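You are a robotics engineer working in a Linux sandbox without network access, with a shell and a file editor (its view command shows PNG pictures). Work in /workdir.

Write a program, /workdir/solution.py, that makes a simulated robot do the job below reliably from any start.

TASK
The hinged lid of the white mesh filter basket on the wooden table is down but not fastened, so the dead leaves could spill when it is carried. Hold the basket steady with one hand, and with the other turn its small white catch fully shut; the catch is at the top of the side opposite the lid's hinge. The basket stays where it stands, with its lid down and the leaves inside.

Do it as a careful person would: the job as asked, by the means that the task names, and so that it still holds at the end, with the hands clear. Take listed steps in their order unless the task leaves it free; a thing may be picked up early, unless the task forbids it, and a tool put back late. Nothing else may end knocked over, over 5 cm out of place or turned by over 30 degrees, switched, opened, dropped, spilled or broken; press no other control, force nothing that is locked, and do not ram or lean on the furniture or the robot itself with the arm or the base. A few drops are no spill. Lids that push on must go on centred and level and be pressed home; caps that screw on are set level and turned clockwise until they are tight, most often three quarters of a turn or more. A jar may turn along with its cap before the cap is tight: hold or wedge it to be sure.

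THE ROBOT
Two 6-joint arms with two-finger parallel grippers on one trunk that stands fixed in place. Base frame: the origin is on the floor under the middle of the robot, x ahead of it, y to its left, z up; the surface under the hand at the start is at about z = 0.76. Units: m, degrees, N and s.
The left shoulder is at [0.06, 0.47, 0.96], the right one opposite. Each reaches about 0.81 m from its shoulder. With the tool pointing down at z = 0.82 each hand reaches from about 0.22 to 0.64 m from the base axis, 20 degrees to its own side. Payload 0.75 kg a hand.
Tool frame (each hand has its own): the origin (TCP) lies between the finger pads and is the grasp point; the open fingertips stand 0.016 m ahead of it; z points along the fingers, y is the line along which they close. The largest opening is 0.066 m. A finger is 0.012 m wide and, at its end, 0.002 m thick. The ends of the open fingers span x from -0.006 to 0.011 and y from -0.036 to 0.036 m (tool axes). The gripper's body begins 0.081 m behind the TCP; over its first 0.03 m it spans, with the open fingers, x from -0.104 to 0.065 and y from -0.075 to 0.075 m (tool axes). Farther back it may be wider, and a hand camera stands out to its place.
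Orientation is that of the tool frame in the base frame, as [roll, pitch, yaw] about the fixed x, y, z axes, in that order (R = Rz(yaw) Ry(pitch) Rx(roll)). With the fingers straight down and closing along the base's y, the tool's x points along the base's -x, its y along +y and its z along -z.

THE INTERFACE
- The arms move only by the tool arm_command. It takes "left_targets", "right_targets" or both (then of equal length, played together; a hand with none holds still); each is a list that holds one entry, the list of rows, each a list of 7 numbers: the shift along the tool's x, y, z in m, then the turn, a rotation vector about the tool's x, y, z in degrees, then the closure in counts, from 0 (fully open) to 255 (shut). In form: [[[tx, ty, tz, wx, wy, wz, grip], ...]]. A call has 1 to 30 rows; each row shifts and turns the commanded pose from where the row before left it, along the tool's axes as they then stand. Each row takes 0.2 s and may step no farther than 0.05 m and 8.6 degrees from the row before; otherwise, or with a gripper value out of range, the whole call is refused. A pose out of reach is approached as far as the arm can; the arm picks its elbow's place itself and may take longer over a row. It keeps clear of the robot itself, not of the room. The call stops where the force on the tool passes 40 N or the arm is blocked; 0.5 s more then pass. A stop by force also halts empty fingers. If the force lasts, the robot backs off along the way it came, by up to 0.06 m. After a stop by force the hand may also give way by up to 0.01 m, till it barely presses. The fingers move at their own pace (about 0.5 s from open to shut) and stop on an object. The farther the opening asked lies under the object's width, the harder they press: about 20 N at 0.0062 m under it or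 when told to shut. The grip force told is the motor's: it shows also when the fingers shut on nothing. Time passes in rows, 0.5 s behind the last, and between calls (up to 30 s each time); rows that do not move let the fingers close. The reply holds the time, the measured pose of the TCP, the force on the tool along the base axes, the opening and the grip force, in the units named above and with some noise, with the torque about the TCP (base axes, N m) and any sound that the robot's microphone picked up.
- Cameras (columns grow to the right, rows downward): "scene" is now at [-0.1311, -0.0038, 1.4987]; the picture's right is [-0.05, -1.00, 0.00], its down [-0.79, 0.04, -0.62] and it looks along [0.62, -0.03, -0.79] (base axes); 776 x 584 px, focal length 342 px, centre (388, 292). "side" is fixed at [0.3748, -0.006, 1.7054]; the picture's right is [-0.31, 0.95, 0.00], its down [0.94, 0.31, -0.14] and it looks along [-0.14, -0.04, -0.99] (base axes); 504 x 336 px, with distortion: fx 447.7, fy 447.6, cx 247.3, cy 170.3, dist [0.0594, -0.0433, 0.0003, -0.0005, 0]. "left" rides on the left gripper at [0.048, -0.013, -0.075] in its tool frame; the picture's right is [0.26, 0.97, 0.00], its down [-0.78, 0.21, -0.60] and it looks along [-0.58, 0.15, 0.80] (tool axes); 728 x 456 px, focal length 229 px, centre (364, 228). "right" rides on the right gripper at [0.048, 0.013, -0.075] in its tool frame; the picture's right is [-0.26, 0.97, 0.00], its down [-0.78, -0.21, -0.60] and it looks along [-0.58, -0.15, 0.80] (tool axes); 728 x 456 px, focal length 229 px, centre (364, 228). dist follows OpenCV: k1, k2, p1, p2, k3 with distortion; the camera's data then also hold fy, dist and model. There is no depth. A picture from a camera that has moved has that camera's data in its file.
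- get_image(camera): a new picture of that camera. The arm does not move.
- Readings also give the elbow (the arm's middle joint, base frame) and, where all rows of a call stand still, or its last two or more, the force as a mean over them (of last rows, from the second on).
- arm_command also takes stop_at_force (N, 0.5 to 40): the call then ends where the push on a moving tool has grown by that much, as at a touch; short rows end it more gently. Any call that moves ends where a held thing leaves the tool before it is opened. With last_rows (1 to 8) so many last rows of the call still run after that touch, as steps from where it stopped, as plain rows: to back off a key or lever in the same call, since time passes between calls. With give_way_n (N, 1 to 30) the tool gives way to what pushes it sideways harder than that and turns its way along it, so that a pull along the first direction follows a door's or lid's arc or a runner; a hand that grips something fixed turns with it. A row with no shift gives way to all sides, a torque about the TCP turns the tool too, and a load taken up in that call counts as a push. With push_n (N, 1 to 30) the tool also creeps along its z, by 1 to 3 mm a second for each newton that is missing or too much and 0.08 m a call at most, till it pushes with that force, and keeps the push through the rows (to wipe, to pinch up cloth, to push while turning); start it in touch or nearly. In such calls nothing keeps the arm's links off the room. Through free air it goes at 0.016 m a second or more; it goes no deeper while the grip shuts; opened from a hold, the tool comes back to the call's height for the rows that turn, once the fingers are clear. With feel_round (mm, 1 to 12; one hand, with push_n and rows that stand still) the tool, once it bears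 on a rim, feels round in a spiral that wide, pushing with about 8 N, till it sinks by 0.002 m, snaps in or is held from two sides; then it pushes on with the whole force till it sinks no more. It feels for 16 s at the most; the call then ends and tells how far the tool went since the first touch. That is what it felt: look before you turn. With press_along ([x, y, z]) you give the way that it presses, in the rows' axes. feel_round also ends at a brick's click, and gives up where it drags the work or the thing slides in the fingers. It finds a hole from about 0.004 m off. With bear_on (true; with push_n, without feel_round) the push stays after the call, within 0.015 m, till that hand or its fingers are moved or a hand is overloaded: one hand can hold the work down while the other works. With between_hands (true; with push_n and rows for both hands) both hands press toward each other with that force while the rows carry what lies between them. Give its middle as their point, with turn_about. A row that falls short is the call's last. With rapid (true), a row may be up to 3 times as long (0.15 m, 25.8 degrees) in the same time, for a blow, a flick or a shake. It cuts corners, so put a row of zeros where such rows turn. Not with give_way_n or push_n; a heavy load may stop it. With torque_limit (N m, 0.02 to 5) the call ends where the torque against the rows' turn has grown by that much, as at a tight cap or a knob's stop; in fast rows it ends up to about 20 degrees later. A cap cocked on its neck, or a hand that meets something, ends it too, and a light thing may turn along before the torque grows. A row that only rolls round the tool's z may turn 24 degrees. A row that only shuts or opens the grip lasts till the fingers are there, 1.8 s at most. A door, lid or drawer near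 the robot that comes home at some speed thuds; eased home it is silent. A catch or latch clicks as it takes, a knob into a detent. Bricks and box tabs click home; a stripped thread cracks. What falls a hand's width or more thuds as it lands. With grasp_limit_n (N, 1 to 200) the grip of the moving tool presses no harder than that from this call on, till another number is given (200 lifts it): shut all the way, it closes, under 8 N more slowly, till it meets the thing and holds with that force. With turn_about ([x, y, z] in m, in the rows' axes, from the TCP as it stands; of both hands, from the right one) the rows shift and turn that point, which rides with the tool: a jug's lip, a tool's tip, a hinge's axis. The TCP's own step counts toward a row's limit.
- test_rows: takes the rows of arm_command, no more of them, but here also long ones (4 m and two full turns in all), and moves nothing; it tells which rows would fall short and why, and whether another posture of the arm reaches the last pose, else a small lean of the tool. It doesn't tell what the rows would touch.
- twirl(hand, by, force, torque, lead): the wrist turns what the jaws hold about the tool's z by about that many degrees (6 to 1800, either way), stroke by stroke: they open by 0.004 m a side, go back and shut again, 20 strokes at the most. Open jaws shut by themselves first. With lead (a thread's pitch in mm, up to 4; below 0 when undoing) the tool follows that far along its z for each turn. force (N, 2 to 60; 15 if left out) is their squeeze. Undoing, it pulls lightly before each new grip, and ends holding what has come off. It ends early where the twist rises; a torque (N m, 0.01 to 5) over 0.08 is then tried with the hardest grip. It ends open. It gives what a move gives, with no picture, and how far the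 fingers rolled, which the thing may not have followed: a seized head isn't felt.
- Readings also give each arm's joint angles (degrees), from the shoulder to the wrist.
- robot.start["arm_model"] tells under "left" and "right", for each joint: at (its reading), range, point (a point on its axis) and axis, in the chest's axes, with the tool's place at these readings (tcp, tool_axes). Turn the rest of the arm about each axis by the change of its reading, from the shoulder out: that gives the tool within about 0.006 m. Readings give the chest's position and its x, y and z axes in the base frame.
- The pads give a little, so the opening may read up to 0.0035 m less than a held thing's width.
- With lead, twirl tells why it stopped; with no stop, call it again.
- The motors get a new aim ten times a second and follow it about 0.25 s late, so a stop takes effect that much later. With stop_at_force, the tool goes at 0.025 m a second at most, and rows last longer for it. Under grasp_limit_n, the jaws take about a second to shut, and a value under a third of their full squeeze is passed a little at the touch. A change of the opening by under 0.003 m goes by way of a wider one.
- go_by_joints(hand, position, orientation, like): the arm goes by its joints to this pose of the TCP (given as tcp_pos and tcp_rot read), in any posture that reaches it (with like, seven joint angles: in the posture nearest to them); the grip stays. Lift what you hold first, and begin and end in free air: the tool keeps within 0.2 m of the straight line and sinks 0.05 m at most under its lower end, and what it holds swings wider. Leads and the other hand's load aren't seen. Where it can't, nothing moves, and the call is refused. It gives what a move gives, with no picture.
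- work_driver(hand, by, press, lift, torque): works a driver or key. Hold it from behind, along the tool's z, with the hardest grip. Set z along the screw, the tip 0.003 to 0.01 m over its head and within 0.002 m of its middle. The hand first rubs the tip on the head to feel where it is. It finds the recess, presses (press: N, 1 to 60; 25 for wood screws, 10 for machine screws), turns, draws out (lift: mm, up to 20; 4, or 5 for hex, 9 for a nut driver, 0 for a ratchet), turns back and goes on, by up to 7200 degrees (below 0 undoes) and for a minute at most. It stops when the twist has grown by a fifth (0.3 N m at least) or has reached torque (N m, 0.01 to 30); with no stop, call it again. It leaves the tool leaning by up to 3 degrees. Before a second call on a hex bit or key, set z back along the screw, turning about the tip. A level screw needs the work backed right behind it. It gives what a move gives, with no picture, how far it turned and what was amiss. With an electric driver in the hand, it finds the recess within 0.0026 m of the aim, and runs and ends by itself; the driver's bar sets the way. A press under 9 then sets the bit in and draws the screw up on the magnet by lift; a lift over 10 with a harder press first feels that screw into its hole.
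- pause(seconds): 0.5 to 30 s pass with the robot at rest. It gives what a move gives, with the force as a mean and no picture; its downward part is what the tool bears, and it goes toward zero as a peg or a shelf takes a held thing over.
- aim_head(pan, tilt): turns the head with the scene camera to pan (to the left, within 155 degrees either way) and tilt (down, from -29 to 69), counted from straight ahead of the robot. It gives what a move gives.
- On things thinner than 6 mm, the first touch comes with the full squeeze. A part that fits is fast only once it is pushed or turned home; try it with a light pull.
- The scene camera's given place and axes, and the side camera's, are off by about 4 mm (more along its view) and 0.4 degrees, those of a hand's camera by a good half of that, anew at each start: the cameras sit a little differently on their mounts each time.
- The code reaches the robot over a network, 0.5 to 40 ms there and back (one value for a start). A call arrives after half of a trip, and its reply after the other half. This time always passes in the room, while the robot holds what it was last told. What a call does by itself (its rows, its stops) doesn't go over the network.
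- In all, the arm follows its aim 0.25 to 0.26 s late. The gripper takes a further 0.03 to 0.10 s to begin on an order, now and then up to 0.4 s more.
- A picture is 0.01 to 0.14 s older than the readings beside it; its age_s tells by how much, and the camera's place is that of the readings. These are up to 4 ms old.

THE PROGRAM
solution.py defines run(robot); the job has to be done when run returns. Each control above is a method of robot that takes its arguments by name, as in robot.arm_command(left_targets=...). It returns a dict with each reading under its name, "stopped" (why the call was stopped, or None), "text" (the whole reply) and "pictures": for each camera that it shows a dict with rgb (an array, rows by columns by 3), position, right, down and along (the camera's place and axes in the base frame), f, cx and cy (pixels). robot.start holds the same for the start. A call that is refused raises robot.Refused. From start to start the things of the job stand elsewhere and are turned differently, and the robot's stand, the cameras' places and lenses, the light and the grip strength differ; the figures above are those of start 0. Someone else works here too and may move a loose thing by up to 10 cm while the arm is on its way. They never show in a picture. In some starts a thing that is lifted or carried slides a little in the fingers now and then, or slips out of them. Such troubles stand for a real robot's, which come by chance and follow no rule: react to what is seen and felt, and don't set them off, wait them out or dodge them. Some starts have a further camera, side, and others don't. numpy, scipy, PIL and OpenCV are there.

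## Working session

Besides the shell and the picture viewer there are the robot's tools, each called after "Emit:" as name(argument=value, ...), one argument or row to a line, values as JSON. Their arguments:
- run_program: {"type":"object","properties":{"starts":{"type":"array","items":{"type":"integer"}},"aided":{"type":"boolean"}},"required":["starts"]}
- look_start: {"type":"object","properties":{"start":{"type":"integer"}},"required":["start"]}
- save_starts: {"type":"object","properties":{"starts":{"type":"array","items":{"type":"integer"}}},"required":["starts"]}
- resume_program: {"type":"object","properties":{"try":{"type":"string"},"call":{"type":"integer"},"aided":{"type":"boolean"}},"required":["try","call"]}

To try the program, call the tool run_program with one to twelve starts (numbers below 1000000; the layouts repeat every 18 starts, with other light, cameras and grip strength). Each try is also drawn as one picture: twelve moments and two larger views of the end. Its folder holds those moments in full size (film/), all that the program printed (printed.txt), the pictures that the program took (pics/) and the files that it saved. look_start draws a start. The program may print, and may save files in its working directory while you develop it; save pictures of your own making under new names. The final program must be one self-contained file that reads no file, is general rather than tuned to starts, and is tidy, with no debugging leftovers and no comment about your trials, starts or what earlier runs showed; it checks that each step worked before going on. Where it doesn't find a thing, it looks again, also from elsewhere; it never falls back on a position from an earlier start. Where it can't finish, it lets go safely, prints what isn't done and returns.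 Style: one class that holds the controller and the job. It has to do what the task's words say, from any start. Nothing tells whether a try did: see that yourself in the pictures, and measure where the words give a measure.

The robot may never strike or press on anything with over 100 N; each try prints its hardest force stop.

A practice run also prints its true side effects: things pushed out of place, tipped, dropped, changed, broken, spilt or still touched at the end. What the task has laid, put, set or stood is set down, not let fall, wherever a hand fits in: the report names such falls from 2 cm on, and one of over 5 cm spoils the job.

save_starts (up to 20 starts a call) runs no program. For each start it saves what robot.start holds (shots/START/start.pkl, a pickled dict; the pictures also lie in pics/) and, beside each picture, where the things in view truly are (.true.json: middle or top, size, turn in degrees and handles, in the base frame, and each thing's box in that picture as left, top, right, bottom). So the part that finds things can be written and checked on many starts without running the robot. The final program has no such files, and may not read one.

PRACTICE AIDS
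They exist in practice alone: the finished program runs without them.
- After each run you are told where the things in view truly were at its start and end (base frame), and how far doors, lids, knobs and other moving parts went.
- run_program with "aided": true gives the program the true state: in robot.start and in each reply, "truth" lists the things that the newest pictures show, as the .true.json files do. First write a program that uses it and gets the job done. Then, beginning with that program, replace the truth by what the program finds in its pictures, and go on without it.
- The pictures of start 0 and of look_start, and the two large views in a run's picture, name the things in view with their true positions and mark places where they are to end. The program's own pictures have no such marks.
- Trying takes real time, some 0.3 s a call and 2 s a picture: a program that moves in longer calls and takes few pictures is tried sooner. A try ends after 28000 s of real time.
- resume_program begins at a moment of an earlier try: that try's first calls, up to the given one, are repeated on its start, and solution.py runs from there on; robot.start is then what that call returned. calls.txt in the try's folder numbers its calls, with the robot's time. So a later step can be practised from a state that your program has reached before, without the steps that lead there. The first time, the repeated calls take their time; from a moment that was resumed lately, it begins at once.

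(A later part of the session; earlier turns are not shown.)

```bash
cd /workdir && cmp job.py solution.py && echo same && wc solution.py && cat solution.py
```

```text
same
  584  3641 30516 solution.py
"""Hold the filter basket by its rim with one hand and turn its catch shut with the other.

Poses are 4 x 4 matrices. The basket's frame has its origin on the catch's pivot at the height of the
lid's top, x pointing from the hinge to the catch and z up. Sizes in the tables are in millimetres.
"""
import cv2
import numpy as np
from numpy.linalg import inv, norm
from scipy.ndimage import map_coordinates
from scipy.spatial.distance import cdist
from scipy.spatial.transform import Rotation

MM = 0.001
UP = np.array([0.0, 0.0, 1.0])
HANDS = ("left", "right")

# The arms. Joints: waist, shoulder, elbow and the three of the wrist, in degrees.
UPPER_ARM, FOREARM, HAND_LENGTH = 0.306, 0.300, 0.200
SHOULDER = {"left": np.array([0.06, 0.47, 0.96]), "right": np.array([0.06, -0.47, 0.96])}
JOINT_RANGE = np.array([(-170, 170), (-85, 76), (28, 160), (-170, 170), (18, 120), (-166, 166)])
# Friction makes each joint stop this far short of its command.
LAG_RISING = np.array([0.10, 0.70, 0.42, 0.1, 0.08, 0.1])
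LAG_FALLING = np.array([0.15, 1.50, 0.25, 0.1, 0.28, 0.1])

# The gripper, in the tool's frame.
FULL_OPENING = 0.066
TIP = np.array([0.0, 0.0, 14.8]) * MM
TIP_SPAN = np.array([-1.1, 8.5]) * MM
FINGER_EDGES = [((-1.1, 0.0, 14.8), (8.5, 0.0, 14.8), 0.2, 0.8, 8),
                ((-19.1, 5.0, -35.0), (-1.1, 0.0, 14.8), 0.0, 0.94, 24),
                ((8.5, 2.6, 14.8), (13.6, 13.2, -10.0), 0.08, 1.0, 16)]
FINGER_PARTS = [[(-1.1, 0, 14.8), (8.5, 0, 14.8), (8.5, 2.6, 14.8), (-19.1, 5, -35), (11, 12, -50), (22.8, 32.8, -58)],
                [(26, 12, -46), (26, 34, -46), (30, 12, -58), (30, 29, -58), (-19.1, 5, -35), (-45, 5, -70), (-25, 60, -70)]]
HAND_SPHERES = np.array([(0, 0, 0, 20), (0, 25, -40, 32), (0, -25, -40, 32), (0, 50, -100, 35), (0, -50, -100, 35),
                         (50, 0, -85, 22), (-75, 0, -110, 40), (0, 0, -110, 40), (0, 0, -155, 42), (0, 0, -200, 48)]) * MM

# The basket. A lid edge: its ends (white side to the left), its height and the stretches that are straight and free.
LID_HEIGHT = 0.9165
LID_MIDDLE = np.array([-87.0, 3.0, 0.0]) * MM
LID_EDGES = [
    ((-166.0, 108.7), (-166.2, -86.3), 0.0, [(.02, .08), (.24, .72), (.86, .97)]),
    ((-158.4, -86.3), (-158.7, 108.7), 0.0, [(.14, .38), (.62, .86)]),
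    ((-7.2, -106.3), (-11.3, 107.7), 0.0, [(.02, .42), (.63, .66), (.87, .98)]),
    ((-19.0, 107.7), (-14.7, -106.3), 0.0, [(.14, .40), (.60, .87)]),
    ((-11.2, 107.2), (-166.7, 108.0), 0.0, [(.03, .97)]),
    ((-166.7, 100.0), (-11.2, 98.9), 0.0, [(.17, .36), (.64, .83)]),
    ((-166.7, -86.1), (-7.2, -107.3), 0.0, [(.03, .42), (.58, .86)]),
    ((-7.2, -99.1), (-166.7, -78.6), 0.0, [(.17, .36), (.64, .83)]),
    ((-93.4, 103.7), (-91.4, -90.3), -2.0, [(.11, .40), (.60, .89)]),
    ((-82.0, -90.3), (-84.1, 103.7), -2.0, [(.11, .40), (.60, .89)]),
    ((-12.7, 4.9), (-162.7, 14.7), -2.0, [(.14, .36), (.64, .86)]),
    ((-162.7, 6.4), (-12.7, -4.4), -2.0, [(.14, .36), (.64, .86)]),
    ((2.6, 41.7), (1.9, 72.7), -0.7, [(.1, .9)]),
    ((-8.7, 39.4), (2.3, 42.4), -0.7, [(.25, .8)]),
    ((1.8, 72.5), (-8.7, 75.9), -0.7, [(.2, .75)]),
]
POSTS, POST_RADIUS, POST_TOP = [(-87.4, -101.9), (-18.9, -111.2)], 5.9, -0.7
# Places on the side rims, each with its outward direction. A pinch there keeps the lid down, as the catch needs.
RIM_SPOTS = [(-125.0, 107.8, 89.7), (-50.0, 107.4, 89.7), (-125.0, -91.6, -97.6), (-52.0, -101.4, -97.6)]
# The catch is a plate with a fin on it. A face: half its width, its two ends and its height.
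CATCH_FACES = [(4.2, -9.0, 19.0, 4.6), (1.35, -9.0, 9.0, 10.3)]
CATCH_SKEW, CATCH_SHUT, OVERTURN = 1.1, 90.0, 14.0


def frame(axes=np.eye(3), origin=(0, 0, 0)):
    pose = np.eye(4)
    pose[:3, :3], pose[:3, 3] = axes, origin
    return pose


def turn(axes, degrees):
    return frame(Rotation.from_euler(axes, degrees, degrees=True).as_matrix())


def shift(*origin):
    return frame(origin=np.ravel(origin))


def twist(six):
    return frame(Rotation.from_rotvec(six[:3]).as_matrix(), six[3:])


def rotvec(pose):
    return Rotation.from_matrix(pose[:3, :3]).as_rotvec()


def place(pose, points):
    return np.asarray(points) @ pose[:3, :3].T + pose[:3, 3]


def heading(degrees):
    return np.array([np.cos(np.radians(degrees)), np.sin(np.radians(degrees)), 0.0])


def bearing(vector):
    return np.degrees(np.arctan2(vector[1], vector[0]))


class Job:
    """The controller of both arms and the job that they do."""

    def __init__(self, robot):
        self.robot = robot
        self.state = robot.start
        self.aim = {hand: self.tool(hand) for hand in HANDS}
        self.closure = dict.fromkeys(HANDS, 0)
        self.mount = {hand: inv(self.tool(hand)) @ self.camera(robot.start["pictures"][hand]) for hand in HANDS}
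        self.lid = self.lid_outline()
        self.basket = None
        self.seen = {}
        self.lowered = {}

    # ------------------------------------------------------------------ the job

    def run(self):
        for hand in HANDS:
            self.calibrate(hand)
        for _ in range(6):
            done = self.attempt(self.work)
            self.attempt(self.withdraw)
            if done:
                self.attempt(self.report)
                return
        print("Not done: the catch was not seen fully shut.")

    def attempt(self, step):
        try:
            step()
        except (RuntimeError, self.robot.Refused) as trouble:
            print("Setback:", trouble)
            return False
        return True

    def work(self):
        self.park()
        self.basket = self.find_basket()
        holder, hold, turner, stance = self.plan(self.basket)
        self.approach(holder, self.rim_hover(hold))
        self.approach(turner, self.catch_hover(self.over_catch(turner, self.basket, stance, 0)))
        self.take_hold(holder, hold)
        self.shut_catch(turner, stance, holder)

    def report(self):
        print(f"The catch is shut and the basket stands {self.moved(self.find_basket()) / MM:.0f} mm from where it was found.")

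    def moved(self, basket):
        return norm(place(basket, LID_MIDDLE) - place(self.basket, LID_MIDDLE))

    def approach(self, hand, hover):
        """Bring a hand well above its work, and find the lid with its own camera."""
        self.set_grip(hand, 0.044)
        if not self.swing(hand, self.basket @ hover):
            raise RuntimeError(f"the {hand} hand was stopped on its way")
        self.seen[hand] = self.basket
        self.sight(hand, afresh=True)

    def take_hold(self, hand, hold):
        """Pinch the rim, with one finger inside the lid's frame and one on the basket's wall."""
        self.sight(hand, afresh=True)
        self.guide(hand, shift(0.03 * UP) @ hold, 2.5 * MM)
        self.lowered[hand] = 0.044
        self.guide(hand, hold, 1.5 * MM)
        self.set_grip(hand, 0.028)
        self.heave(hand, -0.001)
        self.set_grip(hand, 0, grasp_limit_n=14)
        self.check_hold(hand)

    def check_hold(self, hand):
        if not 0.011 < self.opening(hand) < 0.023 or self.state[hand + "_finger_force"] < 4:
            raise RuntimeError("the fingers are not on the basket's rim")

    def shut_catch(self, hand, stance, holder):
        angle = self.read_catch(hand, stance, 0)
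        for _ in range(5):
            if angle >= CATCH_SHUT - 1:
                break
            self.check_hold(holder)
            self.turn_catch(hand, stance, max(angle, 0))
            self.release(hand, 0.025)
            angle = self.read_catch(hand, stance, CATCH_SHUT)
        if angle < CATCH_SHUT - 3:
            raise RuntimeError(f"the catch stays at {angle:.0f} degrees")

    def turn_catch(self, hand, stance, angle):
        """Fork the fin, rest the fingertips on the plate, roll a little past the catch's stop and ease off."""
        start = self.over_catch(hand, self.seen[hand], stance, angle)
        end = self.over_catch(hand, self.seen[hand], stance, CATCH_SHUT + OVERTURN)
        self.set_grip(hand, 0.011)
        self.guide(hand, shift(0.012 * UP) @ start, 1.5 * MM)
        self.lowered[hand] = 0.008
        self.guide(hand, start, 1.2 * MM)
        self.set_grip(hand, 0.0055, grasp_limit_n=14)
        self.heave(hand, -0.005)
        self.set_grip(hand, 0.0003)
        if self.opening(hand) > 0.0014:
            roll = np.degrees(rotvec(inv(start) @ end)[2])
            self.play(hand, self.line(self.aim[hand], self.aim[hand] @ turn("z", roll), angle=5))
        self.heave(hand, 0.0005)

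    def read_catch(self, hand, stance, angle):
        """Look at the catch from above, from another side if it does not show clearly."""
        self.set_grip(hand, 0.03)
        for look in (angle, 45, CATCH_SHUT - angle):
            hover = self.catch_hover(self.over_catch(hand, self.seen[hand], stance, look), 0.055)
            self.settle(hand, self.seen[hand] @ hover, 4 * MM)
            self.sight(hand, afresh=True)
            found, score = self.catch_angle(*self.view)
            if score > 0.33:
                return found
        raise RuntimeError("the catch cannot be made out")

    def release(self, hand, height):
        """Open the fingers no more than needed, so that they drag nothing along, and lift them straight."""
        self.set_grip(hand, max(self.lowered[hand], self.opening(hand) + 0.0015))
        for _ in range(3):
            if self.heave(hand, height):
                break
        del self.lowered[hand]

    def withdraw(self):
        for hand in reversed(list(self.lowered)):
            self.release(hand, 0.07)
        self.park()

    def park(self, height=1.08, aside=0.3):
        for hand in HANDS:
            goal = shift(0.3, np.copysign(aside, SHOULDER[hand][1]), height) @ turn("y", 180)
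            if norm(self.aim[hand][:3, 3] - goal[:3, 3]) > 0.02:
                self.heave(hand, max(0.0, LID_HEIGHT + 0.09 - self.tool(hand)[2, 3]))
                self.swing(hand, goal)

    # ------------------------------------------------------------------ choosing the grips

    def plan(self, basket):
        """Choose which hand holds where, and how the other stands over the catch."""
        plans = []
        for turner, holder in (HANDS, HANDS[::-1]):
            holds = list(self.holds(holder, basket))
            for turn_cost, a, stance in self.stances(turner, basket):
                for hold_cost, b, hold in holds:
                    gap = (cdist(a[:, :3], b[:, :3]) - a[:, 3:] - b[:, 3]).min()
                    if gap > 0.02:
                        crowding = (max(0, 0.07 - gap) / 0.02) ** 2
                        plans.append((turn_cost + hold_cost + crowding, (holder, hold, turner, stance)))
        if not plans:
            raise RuntimeError("the two hands cannot both reach the basket")
        return min(plans, key=lambda plan: plan[0])[1]

    def stances(self, hand, basket):
        for stance in [(flip, swerve, least) for flip in (1, -1) for swerve in (0, -25, 25) for least in (0, 10, 20)]:
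            grips = [self.over_catch(hand, basket, stance, angle) for angle in (0, 35, 70, CATCH_SHUT + OVERTURN)]
            poses = [basket @ pose for pose in grips + [self.catch_hover(grips[0]), self.catch_hover(grips[-1])]]
            cost, spheres = self.survey(hand, poses)
            lean = np.degrees(np.arccos(min(1.0, -grips[0][2, 2])))
            if cost < np.inf:
                yield cost + (lean / 10) ** 2 - 2 * grips[0][2, 0], spheres, stance

    def holds(self, hand, basket):
        for x, y, outward in RIM_SPOTS:
            rim = shift(x * MM, y * MM, 0) @ turn("z", outward) @ shift(-0.0045, 0, -0.012) @ turn("y", 215)
            for roll in (90, -90):
                for skew in (0, -12, 12, -24, 24):
                    hold = rim @ turn("z", roll) @ turn("y", skew) @ shift(-TIP - [TIP_SPAN.mean(), 0, 0])
                    cost, spheres = self.survey(hand, [basket @ hold, basket @ self.rim_hover(hold)])
                    if cost < np.inf:
                        yield cost + (skew / 15) ** 2, spheres, hold

    def survey(self, hand, poses):
        """The cost of these poses (near limits, or far out among other things) and spheres that cover the arm."""
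        joints = np.array([self.joints(hand, pose) for pose in poses])
        margins = np.minimum(joints - JOINT_RANGE[:, 0], JOINT_RANGE[:, 1] - joints)
        if margins.min() < 0 or np.ptp(joints, axis=0).max() > 150:
            return np.inf, None
        spheres = []
        for pose, (waist, shoulder, *_) in zip(poses, joints):
            elbow = place(shift(SHOULDER[hand]) @ turn("ZY", [waist, shoulder]), UPPER_ARM * UP)
            centres = place(pose, HAND_SPHERES[:, :3])
            spheres += [*np.c_[centres, HAND_SPHERES[:, 3]]]
            spheres += [np.r_[centres[-1] + s * (elbow - centres[-1]), 0.045] for s in (0.2, 0.4, 0.6, 0.8)]
        x, y, _, radius = np.transpose(spheres)
        far_out = (np.minimum(x - 0.56, np.abs(y) - 0.18) + radius).max()
        return (max(0, 20 - margins.min()) / 10) ** 2 + (max(0, far_out) / 0.015) ** 2, np.array(spheres)

    def over_catch(self, hand, basket, stance, angle):
        """The grip on the fin at this angle, leaning no more than it takes to keep the elbow bent."""
        flip, swerve, least = stance
        toward = bearing(place(inv(basket), SHOULDER[hand])) + swerve
        for lean in range(least, 52):
            upright = turn("yz", [lean, toward]) @ turn("y", 180)
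            if self.joints(hand, basket @ shift(0.007 * UP) @ upright @ shift(-TIP))[2] > max(34, 50 - 0.5 * lean):
                break
        down = upright[:3, 2]
        across = flip * np.cross(down, heading(90 + CATCH_SKEW + angle))
        across /= norm(across)
        along = np.cross(across, down)
        height = (5.8 + 3 * abs(across[2])) * MM - (TIP_SPAN * along[2]).min()
        return frame(np.transpose([along, across, down]), height * UP) @ shift(-TIP)

    @staticmethod
    def catch_hover(grip, distance=0.075):
        return grip @ shift(0, 0, -distance)

    @staticmethod
    def rim_hover(hold):
        return shift(0.05 * UP) @ hold @ shift(0, 0, -0.035)

    # ------------------------------------------------------------------ moving the arms

    def tool(self, hand):
        return shift(self.state[hand + "_tcp_pos"]) @ turn("xyz", self.state[hand + "_tcp_rot"])

    def opening(self, hand):
        return self.state[hand + "_gripper_width"]

    @staticmethod
    def joints(hand, pose):
        wrist = pose[:3, 3] - HAND_LENGTH * pose[:3, 2] - SHOULDER[hand]
        elbow = np.arccos(np.clip((wrist @ wrist - UPPER_ARM ** 2 - FOREARM ** 2) / (2 * UPPER_ARM * FOREARM), -1, 1))
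        waist = np.arctan2(wrist[1], wrist[0])
        shoulder = (np.arctan2(np.hypot(*wrist[:2]), wrist[2])
                    - np.arctan2(FOREARM * np.sin(elbow), UPPER_ARM + FOREARM * np.cos(elbow)))
        hand_turn = Rotation.from_euler("ZY", [waist, shoulder + elbow]).inv() * Rotation.from_matrix(pose[:3, :3])
< truncated lines 326-337 >
...shift(way * s) @ start @ twist(np.r_[spin * s, 0, 0, 0]) for s in np.arange(1, count + 1) / count]

    def play(self, hand, poses, **options):
        """Command these poses one after another; False if the arm was stopped."""
        for first in range(0, len(poses), 30):
            part = poses[first:first + 30]
            steps = [inv(before) @ after for before, after in zip([self.aim[hand]] + part, part)]
            rows = [[*step[:3, 3].tolist(), *np.degrees(rotvec(step)).tolist(), self.closure[hand]] for step in steps]
            self.state = self.robot.arm_command(**{hand + "_targets": [rows]}, **options)
            if self.state["stopped"]:
                self.aim = {either: self.tool(either) for either in HANDS}
                return False
            self.aim[hand] = part[-1]
        return True

    def set_grip(self, hand, opening, **options):
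        self.closure[hand] = max(0, round(255 * (1 - opening / FULL_OPENING)))
        return self.play(hand, [self.aim[hand]], **options)

    def swing(self, hand, goal):
        """Go a long way by the joints, easing in and out."""
        start, end = self.joints(hand, self.aim[hand]), self.joints(hand, goal)
        for count in range(3, 200, 2):
            shares = (1 - np.cos(np.pi * np.arange(count + 1) / count)) / 2
            poses = [self.pose_of(hand, start + (end - start) * share) for share in shares]
            if all(len(self.line(before, after, 0.028, 8)) == 1 for before, after in zip(poses, poses[1:])):
                break
        return self.play(hand, poses[1:])

    def heave(self, hand, height):
        """Raise or lower the fingertips straight, by the shoulder alone."""
        now, order = self.joints(hand, self.tool(hand)), self.joints(hand, self.aim[hand])
        reach = norm((place(self.tool(hand), TIP) - SHOULDER[hand])[:2])
        lag = LAG_RISING[1] if height < 0 else -LAG_FALLING[1]
        order[1] = now[1] + lag - np.degrees(height / reach)
        return self.play(hand, self.line(self.aim[hand], self.pose_of(hand, order), 0.008))

    def settle(self, hand, goal, tolerance):
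        """Bring the fingertips to the goal by the readings, making up for each joint's friction."""
        goal_tip = place(goal, TIP)
        for _ in range(8):
            pose = self.tool(hand)
            if norm(place(pose, TIP) - goal_tip) < tolerance and np.degrees(norm(rotvec(inv(pose) @ goal))) < 2.5:
                return
            now, want = self.joints(hand, pose), self.joints(hand, goal)
            if abs(want[1] - now[1]) < 0.6:
                # The shoulder sticks too much for small steps, so waist, elbow and wrist take them.
                want[1], fine = now[1], [0, 2, 4]
                for _ in range(2):
                    tip = place(self.pose_of(hand, want), TIP)
                    slopes = [place(self.pose_of(hand, want + 0.1 * np.eye(6)[j]), TIP) - tip for j in fine]
                    want[fine] += 0.1 * np.linalg.lstsq(np.transpose(slopes), goal_tip - tip, rcond=0.05)[0]
            way, held = want - now, self.joints(hand, self.aim[hand]) - now
            lag = np.where(way > 0, LAG_RISING, LAG_FALLING)
            lag = np.sign(way) * np.where(held * way > 0, np.clip(np.abs(held), 0.8 * lag, 2.5 * lag), lag)
            lead = np.where(np.abs(way) > 0.04, lag, 0.5 * held)
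            taut, order = self.pose_of(hand, now + 0.8 * lead), self.pose_of(hand, want + lead)
            if not self.play(hand, self.line(self.aim[hand], taut) + self.line(taut, order, 0.008, 5) + [order] * 2):
                return

    def guide(self, hand, target, tolerance):
        """Bring a hand to a pose in the basket's frame, checked by its own camera."""
        for _ in range(5):
            self.settle(hand, self.seen[hand] @ target, 0.6 * tolerance)
            if norm(place(self.sight(hand), TIP) - place(target, TIP)) < tolerance:
                return
        raise RuntimeError(f"the {hand} hand does not get to its place")

    # ------------------------------------------------------------------ seeing

    def calibrate(self, hand):
        """Find from the outline of the open fingers where the hand's camera really sits."""
        points, tangents = [], []
        for side in (1, -1):
            for start, end, low, high, count in FINGER_EDGES:
                start, end = ((np.array(p) * MM + [0, self.opening(hand) / 2, 0]) * [1, side, 1] for p in (start, end))
                points += [start + s * (end - start) for s in np.linspace(low, high, count)]
                tangents += [-side * (end - start) / norm(end - start)] * count
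        picture = self.prepare(self.robot.start["pictures"][hand])
        pose, matched, _ = self.fit(picture, inv(self.mount[hand]), (np.array(points), np.array(tangents)),
                                    (24, 16, 10, 6, 3, 2), (0.1, 3 * MM), dark=True)
        if matched > 0.6 * len(points):
            self.mount[hand] = inv(pose)

    def find_basket(self):
        """The basket's pose from the scene camera; if need be with the hands and the head elsewhere."""
        pan, tilt = self.robot.start["head pan, tilt"]
        for look in (None, (pan, tilt), (pan + 20, tilt - 5), (pan - 20, tilt - 5)):
            if look:
                self.park(1.15, 0.4)
                self.state = self.robot.aim_head(pan=look[0], tilt=look[1])
            picture = self.snap("scene")
            camera = self.camera(picture)
            hits = self.search(picture, inv(camera) @ shift(0.5, 0, LID_HEIGHT), (0.35, 0.45), range(0, 360, 3))
            pose, matched, _ = max((self.fit(picture, hit, self.lid, (3, 2, 2, 2), (0.4, 5 * MM)) for hit in hits[:8]),
                                   key=lambda fit: fit[1])
            if matched > 0.8 * len(self.lid[0]):
                pose = camera @ pose
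                return shift(*pose[:2, 3], LID_HEIGHT) @ turn("z", bearing(pose[:3, 0]))
        raise RuntimeError("no basket with its lid down is to be seen")

    def sight(self, hand, afresh=False):
        """Update where the basket lies for this hand's readings; gives the hand's pose in the basket's frame."""
        picture = self.snap(hand)
        camera = self.tool(hand) @ self.mount[hand]
        pose = inv(camera) @ self.seen[hand]
        if afresh:
            hits = [hit for lift in (-0.012, 0, 0.012) for hit in
                    self.search(picture, pose @ shift(LID_MIDDLE + lift * UP), (0.12, 0.12), range(-12, 13, 3))[:2]]
            pose = max((self.fit(picture, hit, self.lid, (9, 7, 5, 4, 3, 2, 2), (3, 0.015)) for hit in hits + [pose]),
                       key=lambda fit: fit[1])[0]
        pose, matched, visible = self.fit(picture, pose, self.lid, (2, 2) if afresh else (9, 7, 5, 4, 3, 2, 2), (0.3, MM))
        if matched < (max(110, 0.75 * visible) if afresh else max(40, 0.55 * visible)):
            raise RuntimeError(f"the {hand} hand does not see the lid where it should be")
        self.seen[hand], self.view = camera @ pose, (picture, pose)
        if self.moved(self.seen[hand]) > 0.045:
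            raise RuntimeError("the basket has been moved")
        return inv(self.mount[hand] @ pose)

    def catch_angle(self, picture, pose):
        """The angle at which the catch's outline is most clearly lighter than its surroundings, and how clearly."""
        points, outward = [], []
        for half, back, front, height in CATCH_FACES:
            for side, end in ((-1, back), (1, front)):
                sides = [(side * half, y, height) for y in np.arange(back + 1, front - 0.5)]
                ends = [(x, end, height) for x in np.arange(0.8 - half, half - 0.5)]
                points += sides + ends
                outward += [(side, 0, 0)] * len(sides) + [(0, side, 0)] * len(ends)
        points, outward = np.array(points) * MM, np.array(outward) * 0.6 * MM
        slips = np.array([[(x, y, 0)] for x in np.linspace(-1.5, 1.5, 9) for y in np.linspace(-1.5, 1.5, 9)]) * MM
        image = np.log(cv2.GaussianBlur(np.min(picture["rgb"], 2).astype(np.float32), (0, 0), 0.5) + 10)
        scores = {}
        for angle in range(-4, 97):
            inside, outside = (
                map_coordinates(image, self.pixels(picture, pose, place(turn("z", angle + CATCH_SKEW), at) + slips).T[::-1],
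                                order=1) for at in (points - outward, points + outward))
            scores[angle] = np.tanh((inside - outside) / 0.2).mean(0).max()
        return max(scores.items(), key=lambda item: item[1])

    def snap(self, name):
        picture = self.prepare(self.robot.get_image(camera=name)["pictures"][name])
        if name in HANDS:
            for part in FINGER_PARTS:
                for side in (1, -1):
                    corners = (np.array(part) * MM + [0, self.opening(name) / 2, 0]) * [1, side, 1]
                    at = self.pixels(picture, inv(self.mount[name]), corners)
                    cv2.fillConvexPoly(picture["clear"], cv2.convexHull(np.round(at).astype(np.int32)), 0)
        picture["clear"] = cv2.erode(picture["clear"], np.ones((7, 7)))
        return picture

    @staticmethod
    def prepare(picture):
        white, light = (cv2.GaussianBlur(pick(picture["rgb"], 2).astype(np.float32), (0, 0), 0.7) for pick in (np.min, np.max))
        dark = cv2.morphologyEx((light < 50).astype(np.uint8), cv2.MORPH_OPEN, np.ones((9, 9)))
        return dict(picture, white=white, light=light, clear=1 - dark)

    @staticmethod
    def camera(picture):
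        axes = np.transpose([picture["right"], picture["down"], picture["along"]])
        return frame(Rotation.from_matrix(axes).as_matrix(), picture["position"])

    @staticmethod
    def pixels(picture, pose, points):
        points = place(pose, points)
        centre = np.array([picture["cx"], picture["cy"]]) - 0.5
        return picture["f"] * points[..., :2] / np.maximum(points[..., 2:], 0.005) + centre

    @staticmethod
    def lid_outline():
        points, tangents = [], []
        for start, end, height, stretches in LID_EDGES:
            start, way = np.array([*start, height]), np.array([*np.subtract(end, start), 0])
            for low, high in stretches:
                shares = np.linspace(low, high, max(2, int((high - low) * norm(way) / 2.5)))
                points += [start + share * way for share in shares]
                tangents += [way / norm(way)] * len(shares)
        for x, y in POSTS:
            for angle in range(143, 390, 30):
                points.append([x, y, POST_TOP] + POST_RADIUS * heading(angle))
                tangents.append(heading(angle + 90))
        return np.array(points) * MM, np.array(tangents)

    def search(self, picture, plane, span, yaws):
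        """Likely poses of the lid about this plane's origin, the best for each yaw, by matching its white bars."""
        cell, half = 2 * MM, 0.15
        x, y = np.meshgrid(*(np.arange(-side - half, side + half, cell) for side in span))
        at = self.pixels(picture, plane, np.stack([x, y, 0 * x], -1)).clip(-9, 4000).astype(np.float32)
        flat = cv2.GaussianBlur(cv2.remap(picture["white"], at, None, cv2.INTER_LINEAR), (0, 0), 0.8)
        clear = cv2.erode(cv2.remap(picture["clear"], at, None, cv2.INTER_NEAREST), np.ones((3, 3))).astype(np.float32)
        mean = cv2.blur(flat * clear, (13, 13)) / (cv2.blur(clear, (13, 13)) + 1e-3)
        ridges = np.clip(flat - mean, -40, 40) * clear
        points, tangents = self.lid
        hits = []
        for yaw in yaws:
            centred = turn("z", yaw) @ shift(-LID_MIDDLE)
            pattern = np.zeros((int(2 * half / cell),) * 2, np.float32)
            for sign in (1, -1):
                beside = place(centred, points + sign * 4 * MM * np.cross(UP, tangents))
                column, row = np.round((beside[:, :2] + half) / cell).astype(int).T
                np.add.at(pattern, (row, column), sign)
            _, score, _, spot = cv2.minMaxLoc(cv2.matchTemplate(ridges, pattern, cv2.TM_CCORR))
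            hits.append((score, plane @ shift(*(cell * np.array(spot) - span), 0) @ centred))
        return [pose for _, pose in sorted(hits, key=lambda hit: -hit[0])]

    def edges(self, picture, pose, outline, reach, dark):
        """For each point of an outline, the edge of a white (or dark) thing within so many pixels across it."""
        points, tangents = outline
        at = self.pixels(picture, pose, points)
        along = self.pixels(picture, pose, points + MM * tangents) - at
        normals = np.c_[-along[:, 1], along[:, 0]] / (norm(along, axis=1, keepdims=True) + 1e-9)
        steps = np.arange(-reach - 2, reach + 2.01, 0.5)
        grid = at[:, None] + steps[None, :, None] * normals[:, None]
        profile = map_coordinates(picture["light" if dark else "white"], [grid[..., 1], grid[..., 0]], order=1, mode="nearest")
        inner, outer = profile[:, :-4], profile[:, 4:]
        height, width = picture["clear"].shape
        visible = ((at > 4) & (at < [width - 5, height - 5])).all(1)
        if dark:
            drop = outer - inner
            merit = drop / (inner + 10) ** 2 * (outer > 60)
        else:
            drop = inner - outer
            merit = drop * (inner / inner.max(1, keepdims=True).clip(1)) ** 3
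            visible &= map_coordinates(picture["clear"], at.T[::-1], order=0) > 0
        row, best = np.arange(len(at)), merit[:, 1:-1].argmax(1) + 1
        for _ in range(3):
            best = (best + np.argmax([drop[row, best + k] for k in (-1, 0, 1)], 0) - 1).clip(1, drop.shape[1] - 2)
        before, peak, after = (drop[row, best + k] for k in (-1, 0, 1))
        offset = steps[best + 2] + 0.5 * np.clip(0.5 * (before - after) / np.minimum(before - 2 * peak + after, -1e-3), -1, 1)
        return at + offset[:, None] * normals, normals, visible & (peak > 10) & (np.abs(offset) < reach), visible

    def fit(self, picture, pose, outline, reaches, slack, dark=False):
        """Refine an outline's pose in the camera's frame; also gives how many points match and how many show."""
        stiffness = 1 / np.repeat([np.radians(slack[0]), slack[1]], 3) ** 2
        change = np.zeros(6)

        def errors(six):
            return ((self.pixels(picture, pose @ twist(six), outline[0]) - found) * normals).sum(1)

        for reach in reaches:
            found, normals, good, visible = self.edges(picture, pose @ twist(change), outline, reach, dark)
            for _ in range(4):
                error = errors(change)
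                slopes = np.transpose([(errors(change + 1e-5 * axis) - error) / 1e-5 for axis in np.eye(6)])
                trust = good / (1 + (error / max(0.4, reach / 4)) ** 2)
                change -= np.linalg.solve(slopes.T @ (slopes * trust[:, None]) + np.diag(stiffness),
                                          slopes.T @ (trust * error) + stiffness * change)
        return pose @ twist(change), int((good & (np.abs(errors(change)) < 1)).sum()), int(visible.sum())


def run(robot):
    Job(robot).run()
```

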